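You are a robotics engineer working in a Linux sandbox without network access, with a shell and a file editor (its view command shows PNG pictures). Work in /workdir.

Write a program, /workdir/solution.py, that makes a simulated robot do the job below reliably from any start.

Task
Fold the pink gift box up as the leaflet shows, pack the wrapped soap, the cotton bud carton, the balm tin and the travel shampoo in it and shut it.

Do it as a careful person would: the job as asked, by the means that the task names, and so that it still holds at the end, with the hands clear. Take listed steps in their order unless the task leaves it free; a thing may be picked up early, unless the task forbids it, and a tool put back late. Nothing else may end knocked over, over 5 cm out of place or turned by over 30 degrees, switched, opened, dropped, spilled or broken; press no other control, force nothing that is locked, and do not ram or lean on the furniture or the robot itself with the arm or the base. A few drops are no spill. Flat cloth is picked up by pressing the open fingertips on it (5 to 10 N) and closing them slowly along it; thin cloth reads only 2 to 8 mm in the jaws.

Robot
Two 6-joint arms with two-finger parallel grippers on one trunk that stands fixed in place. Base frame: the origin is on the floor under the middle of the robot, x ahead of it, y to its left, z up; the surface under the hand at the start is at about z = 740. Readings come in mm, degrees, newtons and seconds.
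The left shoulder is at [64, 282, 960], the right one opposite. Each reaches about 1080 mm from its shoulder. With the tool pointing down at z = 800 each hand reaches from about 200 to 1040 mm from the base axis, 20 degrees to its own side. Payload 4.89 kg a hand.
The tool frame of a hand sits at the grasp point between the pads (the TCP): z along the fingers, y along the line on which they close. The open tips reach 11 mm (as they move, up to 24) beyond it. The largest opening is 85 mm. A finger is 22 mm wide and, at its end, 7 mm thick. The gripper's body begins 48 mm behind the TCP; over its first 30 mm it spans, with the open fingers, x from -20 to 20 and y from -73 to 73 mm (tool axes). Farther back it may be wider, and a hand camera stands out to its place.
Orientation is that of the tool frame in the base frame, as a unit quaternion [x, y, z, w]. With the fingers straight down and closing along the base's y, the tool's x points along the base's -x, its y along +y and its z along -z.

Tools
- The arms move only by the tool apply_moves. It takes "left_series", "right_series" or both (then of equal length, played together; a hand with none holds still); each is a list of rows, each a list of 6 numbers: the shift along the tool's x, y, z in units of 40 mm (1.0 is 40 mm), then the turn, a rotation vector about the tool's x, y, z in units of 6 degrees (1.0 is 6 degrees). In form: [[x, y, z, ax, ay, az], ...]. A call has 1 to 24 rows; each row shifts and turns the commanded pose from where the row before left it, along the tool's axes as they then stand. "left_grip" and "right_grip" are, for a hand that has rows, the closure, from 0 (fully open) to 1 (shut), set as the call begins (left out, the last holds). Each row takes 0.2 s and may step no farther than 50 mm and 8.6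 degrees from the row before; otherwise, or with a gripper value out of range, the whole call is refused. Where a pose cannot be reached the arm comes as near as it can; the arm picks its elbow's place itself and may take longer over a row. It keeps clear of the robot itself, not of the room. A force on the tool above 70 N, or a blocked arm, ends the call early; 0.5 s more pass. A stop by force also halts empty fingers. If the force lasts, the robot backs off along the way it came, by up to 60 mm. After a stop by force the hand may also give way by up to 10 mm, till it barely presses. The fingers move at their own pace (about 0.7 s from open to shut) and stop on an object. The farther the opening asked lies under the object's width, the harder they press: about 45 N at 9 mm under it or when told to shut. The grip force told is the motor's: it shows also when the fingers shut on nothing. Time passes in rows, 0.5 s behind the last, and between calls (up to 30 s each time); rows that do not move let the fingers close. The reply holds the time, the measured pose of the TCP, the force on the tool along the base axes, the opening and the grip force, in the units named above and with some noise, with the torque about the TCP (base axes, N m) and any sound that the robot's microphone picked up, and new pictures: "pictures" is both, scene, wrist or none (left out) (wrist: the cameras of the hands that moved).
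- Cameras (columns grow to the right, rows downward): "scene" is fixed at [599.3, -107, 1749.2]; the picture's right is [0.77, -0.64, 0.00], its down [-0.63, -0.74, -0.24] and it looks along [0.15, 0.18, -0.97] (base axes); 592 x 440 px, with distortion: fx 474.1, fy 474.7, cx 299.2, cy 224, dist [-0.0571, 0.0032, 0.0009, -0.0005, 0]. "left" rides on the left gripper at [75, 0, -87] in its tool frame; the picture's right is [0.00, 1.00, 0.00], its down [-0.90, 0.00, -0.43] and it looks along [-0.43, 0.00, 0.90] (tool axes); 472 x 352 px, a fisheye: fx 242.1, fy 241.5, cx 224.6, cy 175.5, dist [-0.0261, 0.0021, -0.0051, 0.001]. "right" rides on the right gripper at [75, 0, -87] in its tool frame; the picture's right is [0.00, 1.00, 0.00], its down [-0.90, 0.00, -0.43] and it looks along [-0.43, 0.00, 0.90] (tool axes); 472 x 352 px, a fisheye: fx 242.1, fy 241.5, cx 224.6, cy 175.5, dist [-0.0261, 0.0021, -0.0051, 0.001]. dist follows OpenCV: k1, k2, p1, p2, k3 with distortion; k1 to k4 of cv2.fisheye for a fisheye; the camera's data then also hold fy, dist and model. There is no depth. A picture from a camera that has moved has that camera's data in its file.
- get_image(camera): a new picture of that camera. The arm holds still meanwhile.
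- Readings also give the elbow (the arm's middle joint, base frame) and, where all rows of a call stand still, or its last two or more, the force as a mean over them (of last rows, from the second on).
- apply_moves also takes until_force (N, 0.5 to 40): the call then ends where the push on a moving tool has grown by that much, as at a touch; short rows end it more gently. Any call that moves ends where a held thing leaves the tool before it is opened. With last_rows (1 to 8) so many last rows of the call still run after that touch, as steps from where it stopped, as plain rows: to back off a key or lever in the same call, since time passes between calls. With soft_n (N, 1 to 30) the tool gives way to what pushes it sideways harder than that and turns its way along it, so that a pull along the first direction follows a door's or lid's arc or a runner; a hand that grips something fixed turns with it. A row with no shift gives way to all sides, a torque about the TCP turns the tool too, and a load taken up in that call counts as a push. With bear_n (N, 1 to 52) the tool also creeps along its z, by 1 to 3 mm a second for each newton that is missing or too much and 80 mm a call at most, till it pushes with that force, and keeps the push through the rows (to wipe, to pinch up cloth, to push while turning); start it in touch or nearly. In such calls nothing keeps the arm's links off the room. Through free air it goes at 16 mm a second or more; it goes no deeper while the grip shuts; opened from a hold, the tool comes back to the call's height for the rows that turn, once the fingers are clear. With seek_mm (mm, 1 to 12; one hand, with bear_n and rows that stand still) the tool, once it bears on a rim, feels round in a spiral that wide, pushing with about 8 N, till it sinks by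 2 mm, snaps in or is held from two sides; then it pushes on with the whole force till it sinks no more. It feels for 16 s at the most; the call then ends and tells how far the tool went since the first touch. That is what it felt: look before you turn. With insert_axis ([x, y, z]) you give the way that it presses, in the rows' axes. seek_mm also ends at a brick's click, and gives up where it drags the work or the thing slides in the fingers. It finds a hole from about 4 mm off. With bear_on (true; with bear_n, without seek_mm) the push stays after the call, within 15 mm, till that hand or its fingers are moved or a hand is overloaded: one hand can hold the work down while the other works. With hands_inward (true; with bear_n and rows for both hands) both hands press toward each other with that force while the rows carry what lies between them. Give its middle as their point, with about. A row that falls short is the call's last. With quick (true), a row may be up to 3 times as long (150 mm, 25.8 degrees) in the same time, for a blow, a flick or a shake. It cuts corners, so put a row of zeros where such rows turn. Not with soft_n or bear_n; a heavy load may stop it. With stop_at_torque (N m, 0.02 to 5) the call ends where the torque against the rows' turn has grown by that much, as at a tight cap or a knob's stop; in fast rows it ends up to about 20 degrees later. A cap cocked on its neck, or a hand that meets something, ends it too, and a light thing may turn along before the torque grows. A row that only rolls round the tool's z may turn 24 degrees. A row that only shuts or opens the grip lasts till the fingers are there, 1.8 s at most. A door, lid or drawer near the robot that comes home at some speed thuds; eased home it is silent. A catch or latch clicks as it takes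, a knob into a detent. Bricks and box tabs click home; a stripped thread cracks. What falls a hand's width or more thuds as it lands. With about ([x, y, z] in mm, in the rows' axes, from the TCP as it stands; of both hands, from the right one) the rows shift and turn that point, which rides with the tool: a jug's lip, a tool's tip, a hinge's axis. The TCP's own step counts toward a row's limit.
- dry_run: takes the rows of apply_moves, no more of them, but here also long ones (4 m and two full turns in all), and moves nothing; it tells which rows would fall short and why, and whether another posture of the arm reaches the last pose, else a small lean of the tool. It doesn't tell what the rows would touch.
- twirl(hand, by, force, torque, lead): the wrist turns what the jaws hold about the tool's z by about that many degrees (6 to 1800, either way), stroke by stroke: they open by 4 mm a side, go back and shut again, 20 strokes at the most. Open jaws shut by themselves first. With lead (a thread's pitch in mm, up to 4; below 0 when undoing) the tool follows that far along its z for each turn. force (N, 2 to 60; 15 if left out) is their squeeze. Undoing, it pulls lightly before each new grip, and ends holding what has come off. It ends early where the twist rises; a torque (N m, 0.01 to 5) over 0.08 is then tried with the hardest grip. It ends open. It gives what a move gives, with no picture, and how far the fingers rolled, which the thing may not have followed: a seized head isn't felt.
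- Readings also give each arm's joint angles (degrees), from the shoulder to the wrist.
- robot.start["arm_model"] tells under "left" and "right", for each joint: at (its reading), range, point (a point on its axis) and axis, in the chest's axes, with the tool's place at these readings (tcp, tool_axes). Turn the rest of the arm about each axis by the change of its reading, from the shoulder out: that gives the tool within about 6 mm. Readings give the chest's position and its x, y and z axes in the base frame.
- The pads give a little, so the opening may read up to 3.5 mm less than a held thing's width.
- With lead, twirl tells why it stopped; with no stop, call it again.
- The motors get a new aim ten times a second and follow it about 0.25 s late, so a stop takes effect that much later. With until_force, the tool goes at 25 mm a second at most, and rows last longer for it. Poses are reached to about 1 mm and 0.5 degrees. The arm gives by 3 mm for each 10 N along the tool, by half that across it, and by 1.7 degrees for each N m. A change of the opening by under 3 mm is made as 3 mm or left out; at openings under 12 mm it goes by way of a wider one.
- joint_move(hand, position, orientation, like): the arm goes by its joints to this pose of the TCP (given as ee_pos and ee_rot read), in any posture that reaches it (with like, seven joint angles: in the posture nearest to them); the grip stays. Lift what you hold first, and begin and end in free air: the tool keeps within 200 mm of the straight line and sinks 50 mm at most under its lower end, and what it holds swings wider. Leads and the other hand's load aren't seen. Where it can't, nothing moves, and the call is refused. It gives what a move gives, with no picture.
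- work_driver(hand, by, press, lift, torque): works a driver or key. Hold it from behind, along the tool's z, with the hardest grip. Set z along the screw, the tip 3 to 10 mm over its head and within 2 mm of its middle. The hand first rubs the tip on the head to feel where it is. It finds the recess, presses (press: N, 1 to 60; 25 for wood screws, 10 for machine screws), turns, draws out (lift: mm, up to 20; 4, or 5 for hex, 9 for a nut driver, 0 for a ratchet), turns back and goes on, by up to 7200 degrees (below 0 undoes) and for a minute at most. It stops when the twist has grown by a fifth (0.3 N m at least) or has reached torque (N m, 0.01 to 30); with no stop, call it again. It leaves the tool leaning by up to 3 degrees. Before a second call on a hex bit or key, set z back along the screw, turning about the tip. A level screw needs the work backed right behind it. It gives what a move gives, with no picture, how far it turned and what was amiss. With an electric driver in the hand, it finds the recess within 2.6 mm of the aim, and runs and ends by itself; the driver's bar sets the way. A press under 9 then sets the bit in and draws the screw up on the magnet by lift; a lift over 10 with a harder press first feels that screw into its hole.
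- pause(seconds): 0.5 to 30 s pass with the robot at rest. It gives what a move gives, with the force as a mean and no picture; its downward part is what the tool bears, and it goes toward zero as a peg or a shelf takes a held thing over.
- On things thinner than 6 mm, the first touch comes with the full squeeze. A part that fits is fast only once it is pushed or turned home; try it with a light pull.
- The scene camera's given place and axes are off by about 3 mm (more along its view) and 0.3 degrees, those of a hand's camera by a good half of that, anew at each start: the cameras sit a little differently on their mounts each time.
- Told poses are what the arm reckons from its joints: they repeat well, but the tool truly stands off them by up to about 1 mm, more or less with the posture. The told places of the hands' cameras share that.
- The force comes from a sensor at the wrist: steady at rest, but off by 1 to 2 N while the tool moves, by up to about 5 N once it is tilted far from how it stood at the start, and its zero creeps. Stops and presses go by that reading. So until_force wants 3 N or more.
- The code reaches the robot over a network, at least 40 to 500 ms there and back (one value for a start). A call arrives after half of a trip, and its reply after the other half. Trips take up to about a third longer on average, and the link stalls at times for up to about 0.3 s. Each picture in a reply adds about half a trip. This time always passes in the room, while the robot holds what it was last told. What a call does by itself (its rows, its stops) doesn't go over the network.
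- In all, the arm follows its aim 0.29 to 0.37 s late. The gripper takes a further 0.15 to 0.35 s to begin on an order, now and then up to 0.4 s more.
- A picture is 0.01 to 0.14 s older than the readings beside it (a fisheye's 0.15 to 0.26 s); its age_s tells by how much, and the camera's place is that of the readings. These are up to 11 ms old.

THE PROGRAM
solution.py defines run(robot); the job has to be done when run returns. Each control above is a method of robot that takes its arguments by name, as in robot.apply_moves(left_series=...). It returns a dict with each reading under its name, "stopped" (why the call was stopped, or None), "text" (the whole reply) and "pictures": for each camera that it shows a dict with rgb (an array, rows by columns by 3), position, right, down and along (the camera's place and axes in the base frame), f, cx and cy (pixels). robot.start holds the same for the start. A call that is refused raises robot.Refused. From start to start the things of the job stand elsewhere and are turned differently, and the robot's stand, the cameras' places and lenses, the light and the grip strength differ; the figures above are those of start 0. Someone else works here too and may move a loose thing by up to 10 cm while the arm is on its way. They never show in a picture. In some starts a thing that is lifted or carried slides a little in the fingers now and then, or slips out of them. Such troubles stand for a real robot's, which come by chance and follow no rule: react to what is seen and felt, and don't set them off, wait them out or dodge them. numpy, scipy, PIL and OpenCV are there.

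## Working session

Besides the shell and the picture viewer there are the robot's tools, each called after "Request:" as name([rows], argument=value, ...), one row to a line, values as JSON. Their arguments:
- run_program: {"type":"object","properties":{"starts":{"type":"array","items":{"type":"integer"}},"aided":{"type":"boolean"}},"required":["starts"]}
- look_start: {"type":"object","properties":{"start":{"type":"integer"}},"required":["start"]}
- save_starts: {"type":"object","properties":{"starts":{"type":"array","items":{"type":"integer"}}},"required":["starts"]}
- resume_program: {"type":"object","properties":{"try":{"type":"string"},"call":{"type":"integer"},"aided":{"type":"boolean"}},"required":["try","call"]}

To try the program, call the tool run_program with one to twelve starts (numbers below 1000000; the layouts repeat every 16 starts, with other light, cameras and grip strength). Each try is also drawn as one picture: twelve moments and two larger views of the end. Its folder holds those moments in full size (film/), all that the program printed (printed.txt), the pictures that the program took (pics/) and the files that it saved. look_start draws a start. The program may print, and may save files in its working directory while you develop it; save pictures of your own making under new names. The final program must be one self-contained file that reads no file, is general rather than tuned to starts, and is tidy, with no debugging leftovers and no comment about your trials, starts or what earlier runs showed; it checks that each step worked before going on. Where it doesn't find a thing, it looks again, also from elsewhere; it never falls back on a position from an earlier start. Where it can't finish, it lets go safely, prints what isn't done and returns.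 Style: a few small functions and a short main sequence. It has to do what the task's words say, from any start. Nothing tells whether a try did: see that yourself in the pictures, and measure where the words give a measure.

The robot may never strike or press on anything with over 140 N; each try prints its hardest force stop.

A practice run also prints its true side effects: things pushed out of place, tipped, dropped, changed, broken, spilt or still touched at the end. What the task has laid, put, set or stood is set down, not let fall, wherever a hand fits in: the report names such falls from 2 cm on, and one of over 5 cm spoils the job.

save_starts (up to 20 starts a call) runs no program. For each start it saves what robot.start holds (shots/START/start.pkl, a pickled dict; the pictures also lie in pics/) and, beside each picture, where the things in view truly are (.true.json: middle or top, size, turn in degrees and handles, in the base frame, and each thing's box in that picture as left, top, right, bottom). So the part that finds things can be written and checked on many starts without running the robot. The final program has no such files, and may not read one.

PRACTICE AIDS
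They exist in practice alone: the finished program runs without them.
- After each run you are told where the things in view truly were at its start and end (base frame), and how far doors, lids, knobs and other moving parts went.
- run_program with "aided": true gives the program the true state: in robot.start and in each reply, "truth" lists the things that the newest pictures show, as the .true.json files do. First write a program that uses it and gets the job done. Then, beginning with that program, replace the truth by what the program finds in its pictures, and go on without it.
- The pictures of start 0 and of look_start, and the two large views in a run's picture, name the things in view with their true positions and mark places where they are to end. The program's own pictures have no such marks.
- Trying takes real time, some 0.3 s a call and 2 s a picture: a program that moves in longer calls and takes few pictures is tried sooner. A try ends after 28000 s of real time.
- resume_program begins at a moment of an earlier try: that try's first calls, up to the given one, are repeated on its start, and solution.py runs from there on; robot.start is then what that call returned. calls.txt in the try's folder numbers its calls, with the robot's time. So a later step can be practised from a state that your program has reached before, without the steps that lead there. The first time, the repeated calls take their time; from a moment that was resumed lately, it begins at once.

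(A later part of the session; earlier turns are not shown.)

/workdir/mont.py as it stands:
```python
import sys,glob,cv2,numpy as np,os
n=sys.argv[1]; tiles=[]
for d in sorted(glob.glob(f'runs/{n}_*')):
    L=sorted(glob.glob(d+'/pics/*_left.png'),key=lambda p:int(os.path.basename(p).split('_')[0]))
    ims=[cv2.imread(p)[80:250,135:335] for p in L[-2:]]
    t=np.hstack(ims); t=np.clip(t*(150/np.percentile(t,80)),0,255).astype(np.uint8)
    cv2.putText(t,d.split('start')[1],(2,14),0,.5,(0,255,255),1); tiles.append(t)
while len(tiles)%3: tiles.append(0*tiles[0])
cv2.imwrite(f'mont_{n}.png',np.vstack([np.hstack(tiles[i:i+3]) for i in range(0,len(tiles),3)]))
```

View /workdir/mont_045.png

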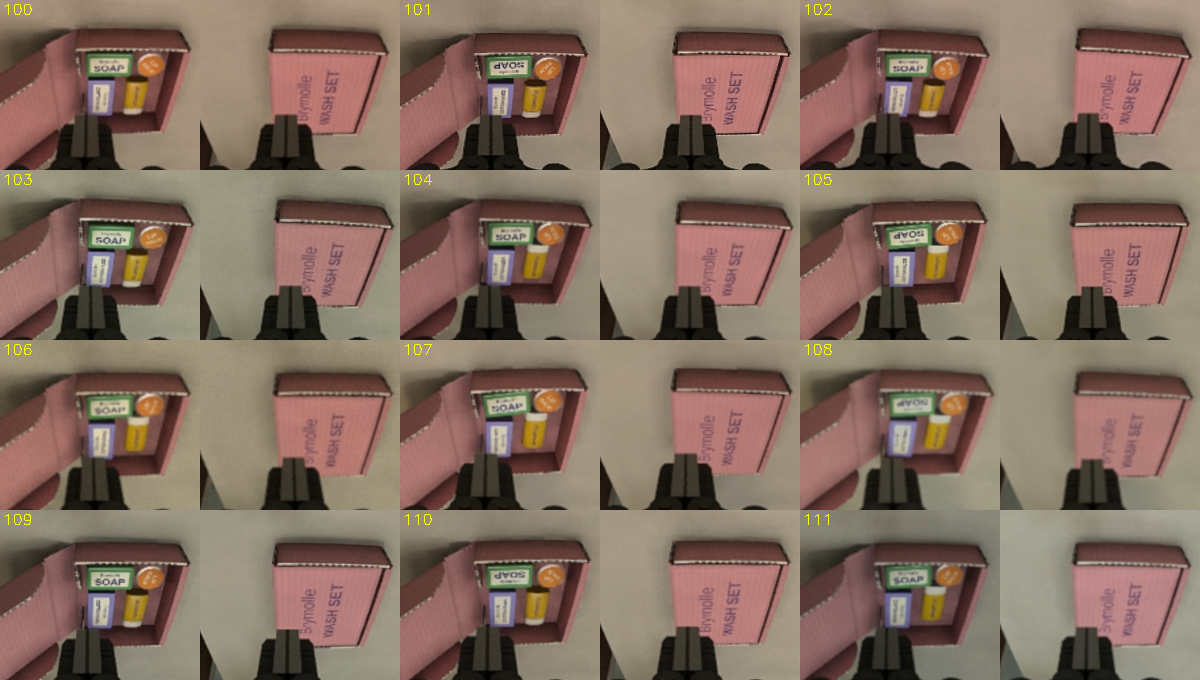

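Request:
run_program(starts=[112,113,114,115,2000,2001,2002,2003,2009,2012,2013,2014], aided=false)

```text
start 112: the program ran to its end; ended at 816 s after 449 calls; force stops 0; side effects: none; picture: runs/046_start112/film.png
truly, at the start (base frame, mm): pink gift box middle [811.0, 54.0, 741.0], turned 76.0 degrees; wrapped soap middle [739.0, 249.0, 749.0], turned 151.0 degrees; pink gift box inside top [809.0, 54.0, 743.0], turned 76.0 degrees; cotton bud carton middle [756.0, 350.0, 749.0], turned -28.0 degrees; balm tin middle [833.0, -296.0, 749.0], turned -129.0 degrees; travel shampoo middle [882.0, -150.0, 749.0], turned -169.0 degrees; pink gift box left back ear middle [697.0, -24.0, 741.0], turned to 0.0 degrees (shut 90.0, open 0.0); pink gift box left lid wing middle [612.0, 8.0, 741.0], turned to 0.0 degrees (shut 90.0, open 0.0); pink gift box lid flap middle [559.0, 119.0, 741.0], turned to 0.0 degrees (shut 90.0, open 0.0); pink gift box right lid wing middle [659.0, 190.0, 741.0], turned to 0.0 degrees (shut 90.0, open 0.0); pink gift box left side middle [785.0, -47.0, 741.0], turned to 0.0 degrees (shut 90.0, open 0.0); pink gift box lid middle [638.0, 98.0, 741.0], turned to 0.0 degrees (shut 90.0, open 0.0); pink gift box back wall middle [722.0, 77.0, 741.0], turned to -0.0 degrees (shut 90.0, open 0.0); pink gift box right back ear middle [748.0, 177.0, 741.0], turned to 0.0 degrees (shut 90.0, open 0.0); pink gift box left front ear middle [876.0, -70.0, 741.0], turned to -0.0 degrees (shut 90.0, open 0.0)
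truly, at the end (base frame, mm): pink gift box inside top [664.0, 2.0, 743.0], turned 88.0 degrees; pink gift box left lid wing middle [658.0, -73.0, 770.0], turned to 94.8 degrees (shut 90.0, open 0.0); pink gift box right lid wing middle [664.0, 78.0, 770.0], turned to 93.1 degrees (shut 90.0, open 0.0); pink gift box left side middle [662.0, -79.0, 764.0], turned to 90.0 degrees (shut 90.0, open 0.0); pink gift box right side middle [668.0, 84.0, 764.0], turned to 90.0 degrees (shut 90.0, open 0.0); pink gift box lid middle [658.0, 2.0, 787.0], turned to 92.7 degrees (shut 90.0, open 0.0); pink gift box back wall middle [595.0, 5.0, 764.0], turned to 87.2 degrees (shut 90.0, open 0.0); pink gift box wall top middle [731.0, 0.0, 786.0], turned to 92.9 degrees (shut 90.0, open 0.0); pink gift box inner wall middle [727.0, 0.0, 764.0], turned to 86.2 degrees (shut 90.0, open 0.0); pink gift box front wall middle [735.0, 0.0, 764.0], turned to 89.4 degrees (shut 90.0, open 0.0)
truly, parts that move: pink gift box left back ear turns from 90 (shut) to 0 (open) degrees: 0 at the start, -58 to 159.9 on the way, 89.4 at the end; pink gift box left lid wing turns from 90 (shut) to 0 (open) degrees: 0 at the start, 0 to 159.5 on the way, 94.8 at the end; pink gift box lid flap turns from 90 (shut) to 0 (open) degrees: 0 at the start, -1 to 96.9 on the way, 86.7 at the end; pink gift box right lid wing turns from 90 (shut) to 0 (open) degrees: 0 at the start, 0 to 156.7 on the way, 93.1 at the end; pink gift box left side turns from 90 (shut) to 0 (open) degrees: 0 at the start, 0 to 154.3 on the way, 90 at the end; pink gift box lid turns from 90 (shut) to 0 (open) degrees: 0 at the start, -2.2 to 92.7 on the way, 92.7 at the end; pink gift box back wall turns from 90 (shut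) to 0 (open) degrees: -0 at the start, -0 to 90.7 on the way, 87.2 at the end; pink gift box right back ear turns from 90 (shut) to 0 (open) degrees: 0 at the start, -56.7 to 159.1 on the way, 89.4 at the end
Looking again: stopped in row 4 (left hand): the held thing left the tool; the commanded pose is now the measured one
The box is folded, packed and shut.

start 113: the program ran to its end; ended at 956 s after 456 calls; force stops 0; side effects: none; picture: runs/046_start113/film.png
truly, at the start (base frame, mm): pink gift box middle [762.0, 54.0, 741.0], turned 109.0 degrees; wrapped soap middle [646.0, 351.0, 749.0], turned -95.0 degrees; pink gift box inside top [760.0, 53.0, 743.0], turned 109.0 degrees; cotton bud carton middle [816.0, 398.0, 749.0], turned -90.0 degrees; balm tin middle [781.0, -297.0, 749.0], turned 160.0 degrees; travel shampoo middle [872.0, -137.0, 749.0], turned -43.0 degrees; pink gift box left lid wing middle [620.0, -93.0, 741.0], turned to 0.0 degrees (shut 90.0, open 0.0); pink gift box left back ear middle [709.0, -74.0, 741.0], turned to 0.0 degrees (shut 90.0, open 0.0); pink gift box lid middle [593.0, -3.0, 741.0], turned to 0.0 degrees (shut 90.0, open 0.0); pink gift box left side middle [795.0, -45.0, 741.0], turned to 0.0 degrees (shut 90.0, open 0.0); pink gift box lid flap middle [515.0, -29.0, 741.0], turned to 0.0 degrees (shut 90.0, open 0.0); pink gift box back wall middle [675.0, 25.0, 741.0], turned to -0.0 degrees (shut 90.0, open 0.0); pink gift box right side middle [728.0, 153.0, 741.0], turned to 0.0 degrees (shut 90.0, open 0.0); pink gift box left front ear middle [884.0, -14.0, 741.0], turned to -0.0 degrees (shut 90.0, open 0.0); pink gift box right back ear middle [642.0, 123.0, 741.0],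 turned to 0.0 degrees (shut 90.0, open 0.0); pink gift box right front ear middle [818.0, 183.0, 741.0], turned to -0.0 degrees (shut 90.0, open 0.0)
truly, at the end (base frame, mm): pink gift box inside top [663.0, 2.0, 743.0], turned 90.0 degrees; pink gift box right lid wing middle [660.0, 78.0, 769.0], turned to 94.2 degrees (shut 90.0, open 0.0); pink gift box left lid wing middle [661.0, -74.0, 769.0], turned to 93.1 degrees (shut 90.0, open 0.0); pink gift box right side middle [664.0, 84.0, 764.0], turned to 89.9 degrees (shut 90.0, open 0.0); pink gift box left side middle [666.0, -79.0, 764.0], turned to 90.1 degrees (shut 90.0, open 0.0); pink gift box lid middle [658.0, 2.0, 786.0], turned to 93.0 degrees (shut 90.0, open 0.0); pink gift box back wall middle [595.0, 2.0, 764.0], turned to 87.2 degrees (shut 90.0, open 0.0); pink gift box wall top middle [731.0, 3.0, 786.0], turned to 94.8 degrees (shut 90.0, open 0.0); pink gift box inner wall middle [727.0, 3.0, 764.0], turned to 84.3 degrees (shut 90.0, open 0.0); pink gift box front wall middle [734.0, 3.0, 764.0], turned to 89.4 degrees (shut 90.0, open 0.0)
truly, parts that move: pink gift box left lid wing turns from 90 (shut) to 0 (open) degrees: 0 at the start, 0 to 156.8 on the way, 93.1 at the end; pink gift box left back ear turns from 90 (shut) to 0 (open) degrees: 0 at the start, -53.4 to 160.9 on the way, 89.4 at the end; pink gift box lid turns from 90 (shut) to 0 (open) degrees: 0 at the start, -2.3 to 93 on the way, 93 at the end; pink gift box left side turns from 90 (shut) to 0 (open) degrees: 0 at the start, 0 to 153 on the way, 90.1 at the end; pink gift box lid flap turns from 90 (shut) to 0 (open) degrees: 0 at the start, 0 to 94.8 on the way, 86.5 at the end; pink gift box back wall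 turns from 90 (shut) to 0 (open) degrees: -0 at the start, -0 to 90.7 on the way, 87.2 at the end; pink gift box right side turns from 90 (shut) to 0 (open) degrees: 0 at the start, 0 to 152.1 on the way, 89.9 at the end; pink gift box left front ear turns from 90 (shut) to 0 (open) degrees: -0 at the start, -53.4 to 150.2 on the way, 89.6 at the end
Looking again: the wrapped soap is no longer where it was
The box is folded, packed and shut.

start 114: the program ran to its end; ended at 925 s after 437 calls; force stops 0; side effects: none; picture: runs/046_start114/film.png
truly, at the start (base frame, mm): pink gift box middle [623.0, -136.0, 741.0], turned 92.0 degrees; wrapped soap middle [679.0, 134.0, 749.0], turned 177.0 degrees; pink gift box inside top [621.0, -136.0, 743.0], turned 92.0 degrees; cotton bud carton middle [657.0, 367.0, 749.0], turned -39.0 degrees; balm tin middle [522.0, -422.0, 749.0], turned 56.0 degrees; travel shampoo middle [634.0, -316.0, 749.0], turned 82.0 degrees; pink gift box left front ear middle [721.0, -236.0, 741.0], turned to -0.0 degrees (shut 90.0, open 0.0); pink gift box left side middle [627.0, -240.0, 741.0], turned to 0.0 degrees (shut 90.0, open 0.0); pink gift box right side middle [619.0, -32.0, 741.0], turned to 0.0 degrees (shut 90.0, open 0.0); pink gift box right back ear middle [528.0, -36.0, 741.0], turned to 0.0 degrees (shut 90.0, open 0.0); pink gift box left back ear middle [536.0, -244.0, 741.0], turned to 0.0 degrees (shut 90.0, open 0.0); pink gift box right front ear middle [713.0, -28.0, 741.0], turned to -0.0 degrees (shut 90.0, open 0.0); pink gift box front wall middle [715.0, -132.0, 741.0], turned to -0.0 degrees (shut 90.0, open 0.0); pink gift box wall top middle [740.0, -131.0, 741.0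], turned to -0.0 degrees (shut 90.0, open 0.0); pink gift box inner wall middle [766.0, -130.0, 741.0], turned to 0.0 degrees (shut 90.0, open 0.0); pink gift box right lid wing middle [438.0, -50.0, 741.0], turned to 0.0 degrees (shut 90.0, open 0.0)
truly, at the end (base frame, mm): pink gift box inside top [514.0, 89.0, 743.0], turned 87.0 degrees; pink gift box left lid wing middle [508.0, 13.0, 770.0], turned to 94.0 degrees (shut 90.0, open 0.0); pink gift box right lid wing middle [515.0, 164.0, 770.0], turned to 94.8 degrees (shut 90.0, open 0.0); pink gift box left side middle [512.0, 7.0, 764.0], turned to 90.0 degrees (shut 90.0, open 0.0); pink gift box right side middle [519.0, 170.0, 764.0], turned to 90.0 degrees (shut 90.0, open 0.0); pink gift box lid middle [508.0, 89.0, 787.0], turned to 92.6 degrees (shut 90.0, open 0.0); pink gift box back wall middle [445.0, 92.0, 764.0], turned to 87.2 degrees (shut 90.0, open 0.0); pink gift box wall top middle [582.0, 86.0, 786.0], turned to 92.8 degrees (shut 90.0, open 0.0); pink gift box inner wall middle [578.0, 86.0, 764.0], turned to 86.3 degrees (shut 90.0, open 0.0); pink gift box front wall middle [585.0, 85.0, 764.0], turned to 89.4 degrees (shut 90.0, open 0.0)
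truly, parts that move: pink gift box left front ear turns from 90 (shut) to 0 (open) degrees: -0 at the start, -60.3 to 150.5 on the way, 89.6 at the end; pink gift box left side turns from 90 (shut) to 0 (open) degrees: 0 at the start, 0 to 155 on the way, 90 at the end; pink gift box right side turns from 90 (shut) to 0 (open) degrees: 0 at the start, 0 to 155.8 on the way, 90 at the end; pink gift box right back ear turns from 90 (shut) to 0 (open) degrees: 0 at the start, -62.8 to 159.6 on the way, 89.4 at the end; pink gift box left back ear turns from 90 (shut) to 0 (open) degrees: 0 at the start, -60.3 to 162.6 on the way, 89.4 at the end; pink gift box right front ear turns from 90 (shut) to 0 (open) degrees: -0 at the start, -62.8 to 147.6 on the way, 89.6 at the end; pink gift box front wall turns from 90 (shut) to 0 (open) degrees: -0 at the start, -0 to 90.6 on the way, 89.4 at the end; pink gift box wall top turns from 90 (shut) to 0 (open) degrees: -0 at the start, -0 to 98 on the way, 92.8 at the end
The box is folded, packed and shut.

start 115: the program ran to its end; ended at 861 s after 478 calls; force stops 0; side effects: none; picture: runs/046_start115/film.png
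truly, at the start (base frame, mm): pink gift box middle [728.0, 180.0, 741.0], turned 169.0 degrees; wrapped soap middle [672.0, 456.0, 749.0], turned -45.0 degrees; pink gift box inside top [728.0, 178.0, 743.0], turned 169.0 degrees; cotton bud carton middle [864.0, 384.0, 749.0], turned 133.0 degrees; balm tin middle [825.0, -217.0, 749.0], turned -2.0 degrees; travel shampoo middle [690.0, -275.0, 749.0], turned 47.0 degrees; pink gift box lid flap middle [681.0, -76.0, 741.0], turned to 0.0 degrees (shut 90.0, open 0.0); pink gift box right front ear middle [644.0, 291.0, 741.0], turned to -0.0 degrees (shut 90.0, open 0.0); pink gift box inner wall middle [755.0, 320.0, 741.0], turned to 0.0 degrees (shut 90.0, open 0.0); pink gift box wall top middle [750.0, 295.0, 741.0], turned to -0.0 degrees (shut 90.0, open 0.0); pink gift box lid middle [696.0, 4.0, 741.0], turned to 0.0 degrees (shut 90.0, open 0.0); pink gift box front wall middle [745.0, 270.0, 741.0], turned to -0.0 degrees (shut 90.0, open 0.0); pink gift box left lid wing middle [787.0, -16.0, 741.0], turned to 0.0 degrees (shut 90.0, open 0.0); pink gift box right lid wing middle [603.0, 19.0, 741.0], turned to 0.0 degrees (shut 90.0, open 0.0); pink gift box right side middle [626.0, 199.0, 741.0], turned to 0.0 degrees (shut 90.0, open 0.0); pink gift box left front ear middle [848.0, 253.0, 741.0], turned to -0.0 degrees (shut 90.0, open 0.0)
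truly, at the end (base frame, mm): pink gift box right lid wing middle [655.0, 79.0, 770.0], turned to 93.8 degrees (shut 90.0, open 0.0); pink gift box left lid wing middle [658.0, -73.0, 770.0], turned to 93.6 degrees (shut 90.0, open 0.0); pink gift box right side middle [659.0, 85.0, 764.0], turned to 90.0 degrees (shut 90.0, open 0.0); pink gift box left side middle [662.0, -78.0, 764.0], turned to 90.0 degrees (shut 90.0, open 0.0); pink gift box lid middle [653.0, 3.0, 787.0], turned to 92.7 degrees (shut 90.0, open 0.0); pink gift box back wall middle [590.0, 2.0, 764.0], turned to 87.2 degrees (shut 90.0, open 0.0); pink gift box wall top middle [727.0, 4.0, 786.0], turned to 94.6 degrees (shut 90.0, open 0.0); pink gift box inner wall middle [723.0, 4.0, 764.0], turned to 84.4 degrees (shut 90.0, open 0.0); pink gift box front wall middle [730.0, 4.0, 764.0], turned to 89.4 degrees (shut 90.0, open 0.0); gift box leaflet middle [1034.0, 94.0, 873.0], turned -88.0 degrees
truly, parts that move: pink gift box lid flap turns from 90 (shut) to 0 (open) degrees: 0 at the start, 0 to 96.1 on the way, 86.8 at the end; pink gift box right front ear turns from 90 (shut) to 0 (open) degrees: -0 at the start, -57.1 to 151.7 on the way, 89.6 at the end; pink gift box inner wall turns from 90 (shut) to 0 (open) degrees: 0 at the start, 0 to 109.5 on the way, 84.4 at the end; pink gift box wall top turns from 90 (shut) to 0 (open) degrees: -0 at the start, -0 to 97.5 on the way, 94.6 at the end; pink gift box lid turns from 90 (shut) to 0 (open) degrees: 0 at the start, -2.3 to 92.7 on the way, 92.7 at the end; pink gift box front wall turns from 90 (shut) to 0 (open) degrees: -0 at the start, -0 to 90.6 on the way, 89.4 at the end; pink gift box left lid wing turns from 90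 (shut) to 0 (open) degrees: 0 at the start, 0 to 157.9 on the way, 93.6 at the end; pink gift box right lid wing turns from 90 (shut) to 0 (open) degrees: 0 at the start, 0 to 158.2 on the way, 93.8 at the end
Looking again: stopped in row 4 (right hand): the held thing left the tool; the commanded pose is now the measured one
The box is folded, packed and shut.

start 2000: the program ran to its end; ended at 936 s after 448 calls; force stops 0; side effects: none; picture: runs/046_start2000/film.png
truly, at the start (base frame, mm): pink gift box middle [811.0, 54.0, 741.0], turned 76.0 degrees; wrapped soap middle [739.0, 249.0, 749.0], turned 151.0 degrees; pink gift box inside top [809.0, 54.0, 743.0], turned 76.0 degrees; cotton bud carton middle [756.0, 350.0, 749.0], turned -28.0 degrees; balm tin middle [833.0, -296.0, 749.0], turned -129.0 degrees; travel shampoo middle [882.0, -150.0, 749.0], turned -169.0 degrees; pink gift box left back ear middle [697.0, -24.0, 741.0], turned to 0.0 degrees (shut 90.0, open 0.0); pink gift box right lid wing middle [659.0, 190.0, 741.0], turned to 0.0 degrees (shut 90.0, open 0.0); pink gift box left lid wing middle [612.0, 8.0, 741.0], turned to 0.0 degrees (shut 90.0, open 0.0); pink gift box left side middle [785.0, -47.0, 741.0], turned to 0.0 degrees (shut 90.0, open 0.0); pink gift box right back ear middle [748.0, 177.0, 741.0], turned to 0.0 degrees (shut 90.0, open 0.0); pink gift box lid flap middle [559.0, 119.0, 741.0], turned to 0.0 degrees (shut 90.0, open 0.0); pink gift box left front ear middle [876.0, -70.0, 741.0], turned to -0.0 degrees (shut 90.0, open 0.0); pink gift box lid middle [638.0, 98.0, 741.0], turned to 0.0 degrees (shut 90.0, open 0.0); pink gift box right side middle [837.0, 155.0,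 741.0], turned to 0.0 degrees (shut 90.0, open 0.0); pink gift box back wall middle [722.0, 77.0, 741.0], turned to -0.0 degrees (shut 90.0, open 0.0)
truly, at the end (base frame, mm): pink gift box middle [665.0, 2.0, 741.0], turned 88.0 degrees; pink gift box right lid wing middle [663.0, 78.0, 769.0], turned to 94.2 degrees (shut 90.0, open 0.0); pink gift box left lid wing middle [659.0, -73.0, 769.0], turned to 94.8 degrees (shut 90.0, open 0.0); pink gift box left side middle [663.0, -79.0, 764.0], turned to 90.0 degrees (shut 90.0, open 0.0); pink gift box right side middle [668.0, 84.0, 764.0], turned to 90.0 degrees (shut 90.0, open 0.0); pink gift box left back ear middle [598.0, -52.0, 764.0], turned to 89.4 degrees (shut 90.0, open 0.0); pink gift box lid middle [658.0, 2.0, 786.0], turned to 93.3 degrees (shut 90.0, open 0.0); pink gift box back wall middle [595.0, 4.0, 764.0], turned to 87.2 degrees (shut 90.0, open 0.0); pink gift box wall top middle [731.0, 0.0, 786.0], turned to 94.8 degrees (shut 90.0, open 0.0); pink gift box inner wall middle [727.0, 0.0, 764.0], turned to 84.3 degrees (shut 90.0, open 0.0); pink gift box front wall middle [735.0, 0.0, 764.0], turned to 89.4 degrees (shut 90.0, open 0.0)
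truly, parts that move: pink gift box left back ear turns from 90 (shut) to 0 (open) degrees: 0 at the start, -55.3 to 159.6 on the way, 89.4 at the end; pink gift box right lid wing turns from 90 (shut) to 0 (open) degrees: 0 at the start, 0 to 158.5 on the way, 94.2 at the end; pink gift box left lid wing turns from 90 (shut) to 0 (open) degrees: 0 at the start, 0 to 159.5 on the way, 94.8 at the end; pink gift box left side turns from 90 (shut) to 0 (open) degrees: 0 at the start, 0 to 153.5 on the way, 90 at the end; pink gift box right back ear turns from 90 (shut) to 0 (open) degrees: 0 at the start, -51.9 to 160.7 on the way, 89.4 at the end; pink gift box lid flap turns from 90 (shut) to 0 (open) degrees: 0 at the start, -0.2 to 96.6 on the way, 86.2 at the end; pink gift box left front ear turns from 90 (shut) to 0 (open) degrees: -0 at the start, -55.3 to 150.1 on the way, 89.6 at the end; pink gift box lid turns from 90 (shut) to 0 (open) degrees: 0 at the start, -2.3 to 93.3 on the way, 93.3 at the end
Looking again: the wrapped soap is no longer where it was
The box is folded, packed and shut.

start 2001: the program ran to its end; ended at 856 s after 445 calls; force stops 0; side effects: none; picture: runs/046_start2001/film.png
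truly, at the start (base frame, mm): pink gift box middle [762.0, 54.0, 741.0], turned 109.0 degrees; wrapped soap middle [646.0, 351.0, 749.0], turned -95.0 degrees; pink gift box inside top [760.0, 53.0, 743.0], turned 109.0 degrees; cotton bud carton middle [816.0, 398.0, 749.0], turned -90.0 degrees; balm tin middle [781.0, -297.0, 749.0], turned 160.0 degrees; travel shampoo middle [872.0, -137.0, 749.0], turned -43.0 degrees; pink gift box left lid wing middle [620.0, -93.0, 741.0], turned to 0.0 degrees (shut 90.0, open 0.0); pink gift box lid flap middle [515.0, -29.0, 741.0], turned to 0.0 degrees (shut 90.0, open 0.0); pink gift box right back ear middle [642.0, 123.0, 741.0], turned to 0.0 degrees (shut 90.0, open 0.0); pink gift box lid middle [593.0, -3.0, 741.0], turned to 0.0 degrees (shut 90.0, open 0.0); pink gift box right lid wing middle [560.0, 85.0, 741.0], turned to 0.0 degrees (shut 90.0, open 0.0); pink gift box left back ear middle [709.0, -74.0, 741.0], turned to 0.0 degrees (shut 90.0, open 0.0); pink gift box right side middle [728.0, 153.0, 741.0], turned to 0.0 degrees (shut 90.0, open 0.0); pink gift box back wall middle [675.0, 25.0, 741.0], turned to -0.0 degrees (shut 90.0, open 0.0); pink gift box right front ear middle [818.0, 183.0, 741.0], turned to -0.0 degrees (shut 90.0, open 0.0); pink gift box left side middle [795.0, -45.0, 741.0], turned to 0.0 degrees (shut 90.0, open 0.0)
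truly, at the end (base frame, mm): pink gift box inside top [668.0, 1.0, 743.0], turned 91.0 degrees; pink gift box left lid wing middle [666.0, -75.0, 768.0], turned to 93.2 degrees (shut 90.0, open 0.0); pink gift box right lid wing middle [664.0, 77.0, 768.0], turned to 93.2 degrees (shut 90.0, open 0.0); pink gift box left side middle [671.0, -80.0, 764.0], turned to 90.0 degrees (shut 90.0, open 0.0); pink gift box right side middle [668.0, 83.0, 764.0], turned to 90.0 degrees (shut 90.0, open 0.0); pink gift box lid middle [663.0, 1.0, 785.0], turned to 93.9 degrees (shut 90.0, open 0.0); pink gift box back wall middle [600.0, 0.0, 764.0], turned to 87.3 degrees (shut 90.0, open 0.0); pink gift box wall top middle [736.0, 2.0, 786.0], turned to 94.8 degrees (shut 90.0, open 0.0); pink gift box inner wall middle [732.0, 2.0, 764.0], turned to 84.3 degrees (shut 90.0, open 0.0); pink gift box front wall middle [739.0, 2.0, 764.0], turned to 89.4 degrees (shut 90.0, open 0.0)
truly, parts that move: pink gift box left lid wing turns from 90 (shut) to 0 (open) degrees: 0 at the start, 0 to 157.3 on the way, 93.2 at the end; pink gift box lid flap turns from 90 (shut) to 0 (open) degrees: 0 at the start, 0 to 95.1 on the way, 85.7 at the end; pink gift box right back ear turns from 90 (shut) to 0 (open) degrees: 0 at the start, -50.9 to 160.7 on the way, 89.4 at the end; pink gift box lid turns from 90 (shut) to 0 (open) degrees: 0 at the start, -2.3 to 93.9 on the way, 93.9 at the end; pink gift box right lid wing turns from 90 (shut) to 0 (open) degrees: 0 at the start, 0 to 157.3 on the way, 93.2 at the end; pink gift box left back ear turns from 90 (shut) to 0 (open) degrees: 0 at the start, -53.6 to 159.5 on the way, 89.4 at the end; pink gift box right side turns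 from 90 (shut) to 0 (open) degrees: 0 at the start, 0 to 152.3 on the way, 90 at the end; pink gift box back wall turns from 90 (shut) to 0 (open) degrees: -0 at the start, -0 to 90.7 on the way, 87.3 at the end
Looking again: the wrapped soap is no longer where it was
The box is folded, packed and shut.

start 2002: the program ran to its end; ended at 990 s after 450 calls; force stops 0; side effects: none; picture: runs/046_start2002/film.png
truly, at the start (base frame, mm): pink gift box middle [623.0, -136.0, 741.0], turned 92.0 degrees; wrapped soap middle [679.0, 134.0, 749.0], turned 177.0 degrees; pink gift box inside top [621.0, -136.0, 743.0], turned 92.0 degrees; cotton bud carton middle [657.0, 367.0, 749.0], turned -39.0 degrees; balm tin middle [522.0, -422.0, 749.0], turned 56.0 degrees; travel shampoo middle [634.0, -316.0, 749.0], turned 82.0 degrees; pink gift box left back ear middle [536.0, -244.0, 741.0], turned to 0.0 degrees (shut 90.0, open 0.0); pink gift box left side middle [627.0, -240.0, 741.0], turned to 0.0 degrees (shut 90.0, open 0.0); pink gift box left lid wing middle [446.0, -237.0, 741.0], turned to 0.0 degrees (shut 90.0, open 0.0); pink gift box back wall middle [531.0, -140.0, 741.0], turned to -0.0 degrees (shut 90.0, open 0.0); pink gift box left front ear middle [721.0, -236.0, 741.0], turned to -0.0 degrees (shut 90.0, open 0.0); pink gift box right back ear middle [528.0, -36.0, 741.0], turned to 0.0 degrees (shut 90.0, open 0.0); pink gift box right side middle [619.0, -32.0, 741.0], turned to 0.0 degrees (shut 90.0, open 0.0); pink gift box lid middle [445.0, -144.0, 741.0], turned to 0.0 degrees (shut 90.0, open 0.0); pink gift box front wall middle [715.0, -132.0, 741.0], turned to -0.0 degrees (shut 90.0, open 0.0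); pink gift box right lid wing middle [438.0, -50.0, 741.0], turned to 0.0 degrees (shut 90.0, open 0.0)
truly, at the end (base frame, mm): pink gift box middle [512.0, 90.0, 741.0], turned 88.0 degrees; pink gift box inside top [511.0, 90.0, 743.0], turned 88.0 degrees; pink gift box left lid wing middle [505.0, 14.0, 769.0], turned to 93.4 degrees (shut 90.0, open 0.0); pink gift box right lid wing middle [510.0, 166.0, 769.0], turned to 93.9 degrees (shut 90.0, open 0.0); pink gift box left side middle [510.0, 9.0, 764.0], turned to 90.0 degrees (shut 90.0, open 0.0); pink gift box right side middle [515.0, 171.0, 764.0], turned to 90.9 degrees (shut 90.0, open 0.0); pink gift box lid middle [505.0, 90.0, 785.0], turned to 93.6 degrees (shut 90.0, open 0.0); pink gift box back wall middle [442.0, 92.0, 764.0], turned to 87.3 degrees (shut 90.0, open 0.0); pink gift box wall top middle [578.0, 88.0, 786.0], turned to 94.7 degrees (shut 90.0, open 0.0); pink gift box inner wall middle [574.0, 88.0, 764.0], turned to 84.4 degrees (shut 90.0, open 0.0); pink gift box front wall middle [582.0, 88.0, 764.0], turned to 89.4 degrees (shut 90.0, open 0.0)
truly, parts that move: pink gift box left back ear turns from 90 (shut) to 0 (open) degrees: 0 at the start, -57.8 to 159.5 on the way, 89.4 at the end; pink gift box left side turns from 90 (shut) to 0 (open) degrees: 0 at the start, 0 to 154.3 on the way, 90 at the end; pink gift box left lid wing turns from 90 (shut) to 0 (open) degrees: 0 at the start, 0 to 157.2 on the way, 93.4 at the end; pink gift box back wall turns from 90 (shut) to 0 (open) degrees: -0 at the start, -0 to 90.7 on the way, 87.3 at the end; pink gift box left front ear turns from 90 (shut) to 0 (open) degrees: -0 at the start, -57.8 to 148.9 on the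 way, 89.6 at the end; pink gift box right back ear turns from 90 (shut) to 0 (open) degrees: 0 at the start, -62.5 to 161.5 on the way, 89.4 at the end; pink gift box right side turns from 90 (shut) to 0 (open) degrees: 0 at the start, 0 to 155.7 on the way, 90.9 at the end; pink gift box lid turns from 90 (shut) to 0 (open) degrees: 0 at the start, -2.3 to 93.6 on the way, 93.6 at the end
The box is folded, packed and shut.

start 2003: the program ran to its end; ended at 885 s after 465 calls; force stops 0; side effects: none; picture: runs/046_start2003/film.png
truly, at the start (base frame, mm): pink gift box middle [728.0, 180.0, 741.0], turned 169.0 degrees; wrapped soap middle [672.0, 456.0, 749.0], turned -45.0 degrees; pink gift box inside top [728.0, 178.0, 743.0], turned 169.0 degrees; cotton bud carton middle [864.0, 384.0, 749.0], turned 133.0 degrees; balm tin middle [825.0, -217.0, 749.0], turned -2.0 degrees; travel shampoo middle [690.0, -275.0, 749.0], turned 47.0 degrees; pink gift box lid flap middle [681.0, -76.0, 741.0], turned to 0.0 degrees (shut 90.0, open 0.0); pink gift box lid middle [696.0, 4.0, 741.0], turned to 0.0 degrees (shut 90.0, open 0.0); pink gift box right side middle [626.0, 199.0, 741.0], turned to 0.0 degrees (shut 90.0, open 0.0); pink gift box left lid wing middle [787.0, -16.0, 741.0], turned to 0.0 degrees (shut 90.0, open 0.0); pink gift box right lid wing middle [603.0, 19.0, 741.0], turned to 0.0 degrees (shut 90.0, open 0.0); pink gift box right front ear middle [644.0, 291.0, 741.0], turned to -0.0 degrees (shut 90.0, open 0.0); pink gift box right back ear middle [610.0, 109.0, 741.0], turned to 0.0 degrees (shut 90.0, open 0.0); pink gift box back wall middle [712.0, 89.0, 741.0], turned to -0.0 degrees (shut 90.0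, open 0.0); pink gift box front wall middle [745.0, 270.0, 741.0], turned to -0.0 degrees (shut 90.0, open 0.0); pink gift box wall top middle [750.0, 295.0, 741.0], turned to -0.0 degrees (shut 90.0, open 0.0)
truly, at the end (base frame, mm): pink gift box middle [668.0, 1.0, 741.0], turned 92.0 degrees; pink gift box inside top [667.0, 1.0, 743.0], turned 92.0 degrees; pink gift box left lid wing middle [667.0, -75.0, 770.0], turned to 94.0 degrees (shut 90.0, open 0.0); pink gift box right lid wing middle [661.0, 76.0, 770.0], turned to 93.2 degrees (shut 90.0, open 0.0); pink gift box right side middle [666.0, 82.0, 764.0], turned to 90.0 degrees (shut 90.0, open 0.0); pink gift box left side middle [671.0, -81.0, 764.0], turned to 90.0 degrees (shut 90.0, open 0.0); pink gift box lid middle [661.0, 0.0, 787.0], turned to 92.6 degrees (shut 90.0, open 0.0); pink gift box back wall middle [598.0, -2.0, 764.0], turned to 87.2 degrees (shut 90.0, open 0.0); pink gift box wall top middle [734.0, 3.0, 786.0], turned to 94.8 degrees (shut 90.0, open 0.0); pink gift box inner wall middle [730.0, 3.0, 764.0], turned to 84.3 degrees (shut 90.0, open 0.0); pink gift box front wall middle [738.0, 3.0, 764.0], turned to 89.4 degrees (shut 90.0, open 0.0); gift box leaflet middle [1034.0, 94.0, 873.0], turned -88.0 degrees
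truly, parts that move: pink gift box lid flap turns from 90 (shut) to 0 (open) degrees: 0 at the start, 0 to 94.1 on the way, 86.8 at the end; pink gift box lid turns from 90 (shut) to 0 (open) degrees: 0 at the start, -2.3 to 92.6 on the way, 92.6 at the end; pink gift box right side turns from 90 (shut) to 0 (open) degrees: 0 at the start, 0 to 154.4 on the way, 90 at the end; pink gift box left lid wing turns from 90 (shut) to 0 (open) degrees: 0 at the start, 0 to 158.9 on the way, 94 at the end; pink gift box right lid wing turns from 90 (shut) to 0 (open) degrees: 0 at the start, 0 to 157.6 on the way, 93.2 at the end; pink gift box right front ear turns from 90 (shut) to 0 (open) degrees: -0 at the start, -58.3 to 152.8 on the way, 89.6 at the end; pink gift box right back ear turns from 90 (shut) to 0 (open) degrees: 0 at the start, -58.3 to 161.1 on the way, 89.4 at the end; pink gift box back wall turns from 90 (shut) to 0 (open) degrees: -0 at the start, -0 to 90.7 on the way, 87.2 at the end
Looking again: the cotton bud carton is no longer where it was
The box is folded, packed and shut.

start 2009: the program ran to its end; ended at 1042 s after 508 calls; force stops 0; side effects: none; picture: runs/046_start2009/film.png
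truly, at the start (base frame, mm): pink gift box middle [795.0, 99.0, 741.0], turned -177.0 degrees; wrapped soap middle [995.0, 408.0, 749.0], turned -135.0 degrees; pink gift box inside top [795.0, 98.0, 743.0], turned -177.0 degrees; cotton bud carton middle [590.0, 350.0, 749.0], turned 129.0 degrees; balm tin middle [617.0, -52.0, 749.0], turned 130.0 degrees; travel shampoo middle [728.0, -261.0, 749.0], turned -73.0 degrees; pink gift box right front ear middle [685.0, 187.0, 741.0], turned to -0.0 degrees (shut 90.0, open 0.0); pink gift box inner wall middle [786.0, 242.0, 741.0], turned to 0.0 degrees (shut 90.0, open 0.0); pink gift box wall top middle [788.0, 217.0, 741.0], turned to -0.0 degrees (shut 90.0, open 0.0); pink gift box front wall middle [789.0, 191.0, 741.0], turned to -0.0 degrees (shut 90.0, open 0.0); pink gift box right side middle [691.0, 93.0, 741.0], turned to 0.0 degrees (shut 90.0, open 0.0); pink gift box right lid wing middle [712.0, -87.0, 741.0], turned to 0.0 degrees (shut 90.0, open 0.0); pink gift box lid flap middle [811.0, -160.0, 741.0], turned to 0.0 degrees (shut 90.0, open 0.0); pink gift box right back ear middle [697.0, 2.0, 741.0], turned to 0.0 degrees (shut 90.0, open 0.0); pink gift box left front ear middle [893.0, 200.0, 741.0], turned to -0.0 degrees (shut 90.0, open 0.0); pink gift box lid middle [806.0, -79.0, 741.0], turned to -0.0 degrees (shut 90.0, open 0.0)
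truly, at the end (base frame, mm): pink gift box inside top [618.0, 14.0, 743.0], turned 93.0 degrees; pink gift box right lid wing middle [611.0, 90.0, 769.0], turned to 92.4 degrees (shut 90.0, open 0.0); pink gift box left lid wing middle [619.0, -63.0, 769.0], turned to 93.0 degrees (shut 90.0, open 0.0); pink gift box right side middle [615.0, 95.0, 764.0], turned to 90.0 degrees (shut 90.0, open 0.0); pink gift box left side middle [623.0, -68.0, 764.0], turned to 90.0 degrees (shut 90.0, open 0.0); pink gift box lid middle [612.0, 13.0, 786.0], turned to 93.4 degrees (shut 90.0, open 0.0); pink gift box back wall middle [549.0, 10.0, 764.0], turned to 87.2 degrees (shut 90.0, open 0.0); pink gift box wall top middle [685.0, 17.0, 786.0], turned to 93.0 degrees (shut 90.0, open 0.0); pink gift box inner wall middle [681.0, 17.0, 764.0], turned to 86.1 degrees (shut 90.0, open 0.0); pink gift box front wall middle [689.0, 17.0, 764.0], turned to 89.4 degrees (shut 90.0, open 0.0)
truly, parts that move: pink gift box right front ear turns from 90 (shut) to 0 (open) degrees: -0 at the start, -56.7 to 152.2 on the way, 89.6 at the end; pink gift box inner wall turns from 90 (shut) to 0 (open) degrees: 0 at the start, -0.5 to 109.5 on the way, 86.1 at the end; pink gift box wall top turns from 90 (shut) to 0 (open) degrees: -0 at the start, -0.6 to 98.2 on the way, 93 at the end; pink gift box front wall turns from 90 (shut) to 0 (open) degrees: -0 at the start, -0 to 90.6 on the way, 89.4 at the end; pink gift box right side turns from 90 (shut) to 0 (open) degrees: 0 at the start, 0 to 153.9 on the way, 90 at the end; pink gift box right lid wing turns from 90 (shut) to 0 (open) degrees: 0 at the start, 0 to 155.7 on the way, 92.4 at the end; pink gift box lid flap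 turns from 90 (shut) to 0 (open) degrees: 0 at the start, -0.2 to 96.2 on the way, 86.1 at the end; pink gift box right back ear turns from 90 (shut) to 0 (open) degrees: 0 at the start, -56.7 to 162.4 on the way, 89.4 at the end
Looking again: the card slipped off the finger
The box is folded, packed and shut.

start 2012: the program ran to its end; ended at 833 s after 464 calls; force stops 0; side effects: none; picture: runs/046_start2012/film.png
truly, at the start (base frame, mm): pink gift box middle [804.0, 16.0, 741.0], turned 60.0 degrees; wrapped soap middle [754.0, 376.0, 749.0], turned 147.0 degrees; pink gift box inside top [803.0, 17.0, 743.0], turned 60.0 degrees; cotton bud carton middle [926.0, 189.0, 749.0], turned 156.0 degrees; balm tin middle [718.0, -219.0, 749.0], turned 123.0 degrees; travel shampoo middle [1016.0, -100.0, 749.0], turned -71.0 degrees; pink gift box lid flap middle [578.0, 145.0, 741.0], turned to 0.0 degrees (shut 90.0, open 0.0); pink gift box right lid wing middle [693.0, 187.0, 741.0], turned to 0.0 degrees (shut 90.0, open 0.0); pink gift box lid middle [649.0, 104.0, 741.0], turned to 0.0 degrees (shut 90.0, open 0.0); pink gift box left back ear middle [674.0, -29.0, 741.0], turned to 0.0 degrees (shut 90.0, open 0.0); pink gift box right back ear middle [777.0, 152.0, 741.0], turned to 0.0 degrees (shut 90.0, open 0.0); pink gift box left side middle [753.0, -74.0, 741.0], turned to 0.0 degrees (shut 90.0, open 0.0); pink gift box left lid wing middle [601.0, 24.0, 741.0], turned to 0.0 degrees (shut 90.0, open 0.0); pink gift box back wall middle [725.0, 61.0, 741.0], turned to -0.0 degrees (shut 90.0, open 0.0); pink gift box left front ear middle [835.0, -121.0, 741.0], turned to -0.0 degrees (shut 90.0, open 0.0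); pink gift box right side middle [856.0, 107.0, 741.0], turned to 0.0 degrees (shut 90.0, open 0.0)
truly, at the end (base frame, mm): pink gift box middle [665.0, 1.0, 741.0], turned 88.0 degrees; pink gift box inside top [664.0, 1.0, 743.0], turned 88.0 degrees; pink gift box left lid wing middle [658.0, -74.0, 770.0], turned to 94.0 degrees (shut 90.0, open 0.0); pink gift box right lid wing middle [664.0, 78.0, 770.0], turned to 92.8 degrees (shut 90.0, open 0.0); pink gift box left side middle [662.0, -80.0, 764.0], turned to 90.0 degrees (shut 90.0, open 0.0); pink gift box right side middle [669.0, 83.0, 764.0], turned to 90.0 degrees (shut 90.0, open 0.0); pink gift box lid middle [658.0, 2.0, 787.0], turned to 92.6 degrees (shut 90.0, open 0.0); pink gift box back wall middle [595.0, 4.0, 764.0], turned to 87.2 degrees (shut 90.0, open 0.0); pink gift box wall top middle [731.0, -1.0, 786.0], turned to 93.1 degrees (shut 90.0, open 0.0); pink gift box inner wall middle [728.0, -1.0, 764.0], turned to 85.9 degrees (shut 90.0, open 0.0); pink gift box front wall middle [735.0, -2.0, 764.0], turned to 89.4 degrees (shut 90.0, open 0.0)
truly, parts that move: pink gift box lid flap turns from 90 (shut) to 0 (open) degrees: 0 at the start, 0 to 95.3 on the way, 86.9 at the end; pink gift box right lid wing turns from 90 (shut) to 0 (open) degrees: 0 at the start, 0 to 156.9 on the way, 92.8 at the end; pink gift box lid turns from 90 (shut) to 0 (open) degrees: 0 at the start, -2.3 to 92.6 on the way, 92.6 at the end; pink gift box left back ear turns from 90 (shut) to 0 (open) degrees: 0 at the start, -54.3 to 159 on the way, 89.4 at the end; pink gift box right back ear turns from 90 (shut) to 0 (open) degrees: 0 at the start, -53.4 to 161.9 on the way, 89.4 at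 the end; pink gift box left side turns from 90 (shut) to 0 (open) degrees: 0 at the start, 0 to 153.3 on the way, 90 at the end; pink gift box left lid wing turns from 90 (shut) to 0 (open) degrees: 0 at the start, 0 to 159 on the way, 94 at the end; pink gift box back wall turns from 90 (shut) to 0 (open) degrees: -0 at the start, -0 to 90.7 on the way, 87.2 at the end
The box is folded, packed and shut.

start 2013: the program ran to its end; ended at 994 s after 493 calls; force stops 0; side effects: none; picture: runs/046_start2013/film.png
truly, at the start (base frame, mm): pink gift box middle [508.0, 58.0, 741.0], turned -136.0 degrees; wrapped soap middle [448.0, 377.0, 749.0], turned -8.0 degrees; pink gift box inside top [509.0, 57.0, 743.0], turned -136.0 degrees; cotton bud carton middle [654.0, 310.0, 749.0], turned -11.0 degrees; balm tin middle [693.0, -265.0, 749.0], turned -105.0 degrees; travel shampoo middle [641.0, -391.0, 749.0], turned 151.0 degrees; pink gift box left front ear middle [517.0, 198.0, 741.0], turned to -0.0 degrees (shut 90.0, open 0.0); pink gift box left side middle [583.0, 131.0, 741.0], turned to 0.0 degrees (shut 90.0, open 0.0); pink gift box left back ear middle [646.0, 65.0, 741.0], turned to 0.0 degrees (shut 90.0, open 0.0); pink gift box front wall middle [444.0, 124.0, 741.0], turned to -0.0 degrees (shut 90.0, open 0.0); pink gift box right lid wing middle [566.0, -137.0, 741.0], turned to 0.0 degrees (shut 90.0, open 0.0); pink gift box wall top middle [426.0, 143.0, 741.0], turned to -0.0 degrees (shut 90.0, open 0.0); pink gift box lid flap middle [689.0, -129.0, 741.0], turned to 0.0 degrees (shut 90.0, open 0.0); pink gift box inner wall middle [408.0, 161.0, 741.0], turned to 0.0 degrees (shut 90.0, open 0.0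); pink gift box back wall middle [572.0, -8.0, 741.0], turned to -0.0 degrees (shut 90.0, open 0.0); pink gift box lid middle [632.0, -70.0, 741.0], turned to 0.0 degrees (shut 90.0, open 0.0)
truly, at the end (base frame, mm): pink gift box middle [511.0, 93.0, 741.0], turned 89.0 degrees; pink gift box inside top [509.0, 93.0, 743.0], turned 89.0 degrees; pink gift box left lid wing middle [505.0, 17.0, 769.0], turned to 93.5 degrees (shut 90.0, open 0.0); pink gift box right lid wing middle [507.0, 169.0, 769.0], turned to 94.3 degrees (shut 90.0, open 0.0); pink gift box left side middle [509.0, 12.0, 764.0], turned to 90.2 degrees (shut 90.0, open 0.0); pink gift box right side middle [512.0, 175.0, 764.0], turned to 90.0 degrees (shut 90.0, open 0.0); pink gift box lid middle [504.0, 93.0, 786.0], turned to 93.4 degrees (shut 90.0, open 0.0); pink gift box back wall middle [440.0, 94.0, 764.0], turned to 87.3 degrees (shut 90.0, open 0.0); pink gift box wall top middle [577.0, 92.0, 786.0], turned to 94.8 degrees (shut 90.0, open 0.0); pink gift box inner wall middle [573.0, 92.0, 764.0], turned to 84.3 degrees (shut 90.0, open 0.0); pink gift box front wall middle [580.0, 92.0, 764.0], turned to 89.4 degrees (shut 90.0, open 0.0); gift box leaflet middle [893.0, 8.0, 873.0], turned -103.0 degrees
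truly, parts that move: pink gift box left front ear turns from 90 (shut) to 0 (open) degrees: -0 at the start, -59.6 to 150.6 on the way, 89.6 at the end; pink gift box left side turns from 90 (shut) to 0 (open) degrees: 0 at the start, 0 to 154.8 on the way, 90.2 at the end; pink gift box left back ear turns from 90 (shut) to 0 (open) degrees: 0 at the start, -59.6 to 160.6 on the way, 90.8 at the end; pink gift box front wall turns from 90 (shut) to 0 (open) degrees: -0 at the start, -0 to 90.6 on the way, 89.4 at the end; pink gift box right lid wing turns from 90 (shut) to 0 (open) degrees: 0 at the start, 0 to 158.5 on the way, 94.3 at the end; pink gift box wall top turns from 90 (shut) to 0 (open) degrees: -0 at the start, -0 to 97.3 on the way, 94.8 at the end; pink gift box lid flap turns from 90 (shut) to 0 (open) degrees: 0 at the start, -0.2 to 97.1 on the way, 86.2 at the end; pink gift box inner wall turns from 90 (shut) to 0 (open) degrees: 0 at the start, -1.2 to 109.3 on the way, 84.3 at the end
The box is folded, packed and shut.

start 2014: the program ran to its end; ended at 877 s after 486 calls; force stops 0; side effects: none; picture: runs/046_start2014/film.png
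truly, at the start (base frame, mm): pink gift box middle [749.0, 154.0, 741.0], turned 153.0 degrees; wrapped soap middle [565.0, 216.0, 749.0], turned -156.0 degrees; pink gift box inside top [748.0, 152.0, 743.0], turned 153.0 degrees; cotton bud carton middle [460.0, 249.0, 749.0], turned -153.0 degrees; balm tin middle [551.0, -136.0, 749.0], turned 139.0 degrees; travel shampoo middle [705.0, -236.0, 749.0], turned 80.0 degrees; pink gift box lid flap middle [631.0, -78.0, 741.0], turned to 0.0 degrees (shut 90.0, open 0.0); pink gift box right front ear middle [699.0, 285.0, 741.0], turned to -0.0 degrees (shut 90.0, open 0.0); pink gift box lid middle [668.0, -5.0, 741.0], turned to 0.0 degrees (shut 90.0, open 0.0); pink gift box left lid wing middle [751.0, -50.0, 741.0], turned to 0.0 degrees (shut 90.0, open 0.0); pink gift box right lid wing middle [583.0, 35.0, 741.0], turned to 0.0 degrees (shut 90.0, open 0.0); pink gift box right side middle [656.0, 201.0, 741.0], turned to 0.0 degrees (shut 90.0, open 0.0); pink gift box inner wall middle [814.0, 282.0, 741.0], turned to 0.0 degrees (shut 90.0, open 0.0); pink gift box wall top middle [802.0, 259.0, 741.0], turned to -0.0 degrees (shut 90.0, open 0.0); pink gift box front wall middle [791.0, 236.0, 741.0], turned to -0.0 degrees (shut 90.0, open 0.0); pink gift box back wall middle [708.0, 72.0, 741.0], turned to -0.0 degrees (shut 90.0, open 0.0)
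truly, at the end (base frame, mm): pink gift box middle [560.0, 64.0, 741.0], turned 91.0 degrees; pink gift box inside top [558.0, 64.0, 743.0], turned 91.0 degrees; pink gift box left lid wing middle [557.0, -12.0, 768.0], turned to 94.8 degrees (shut 90.0, open 0.0); pink gift box right lid wing middle [554.0, 140.0, 768.0], turned to 93.8 degrees (shut 90.0, open 0.0); pink gift box left side middle [562.0, -18.0, 764.0], turned to 90.0 degrees (shut 90.0, open 0.0); pink gift box right side middle [558.0, 145.0, 764.0], turned to 90.0 degrees (shut 90.0, open 0.0); pink gift box lid middle [553.0, 64.0, 785.0], turned to 94.0 degrees (shut 90.0, open 0.0); pink gift box back wall middle [490.0, 62.0, 764.0], turned to 87.3 degrees (shut 90.0, open 0.0); pink gift box wall top middle [626.0, 65.0, 786.0], turned to 94.8 degrees (shut 90.0, open 0.0); pink gift box inner wall middle [622.0, 65.0, 764.0], turned to 84.3 degrees (shut 90.0, open 0.0); pink gift box front wall middle [629.0, 65.0, 764.0], turned to 89.4 degrees (shut 90.0, open 0.0)
truly, parts that move: pink gift box lid flap turns from 90 (shut) to 0 (open) degrees: 0 at the start, -0.2 to 96.4 on the way, 85.6 at the end; pink gift box right front ear turns from 90 (shut) to 0 (open) degrees: -0 at the start, -59 to 147.4 on the way, 89.6 at the end; pink gift box lid turns from 90 (shut) to 0 (open) degrees: 0 at the start, -2.3 to 94 on the way, 94 at the end; pink gift box left lid wing turns from 90 (shut) to 0 (open) degrees: 0 at the start, 0 to 159.9 on the way, 94.8 at the end; pink gift box right lid wing turns from 90 (shut) to 0 (open) degrees: 0 at the start, 0 to 158.1 on the way, 93.8 at the end; pink gift box right side turns from 90 (shut) to 0 (open) degrees: 0 at the start, 0 to 154.6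 on the way, 90 at the end; pink gift box inner wall turns from 90 (shut) to 0 (open) degrees: 0 at the start, 0 to 109.1 on the way, 84.3 at the end; pink gift box wall top turns from 90 (shut) to 0 (open) degrees: -0 at the start, -0 to 97.1 on the way, 94.8 at the end
The box is folded, packed and shut.
```

```bash
cd /workdir; cmp solution.py final_v1.py && python3 mont.py 046
```

```text
(no output)
```

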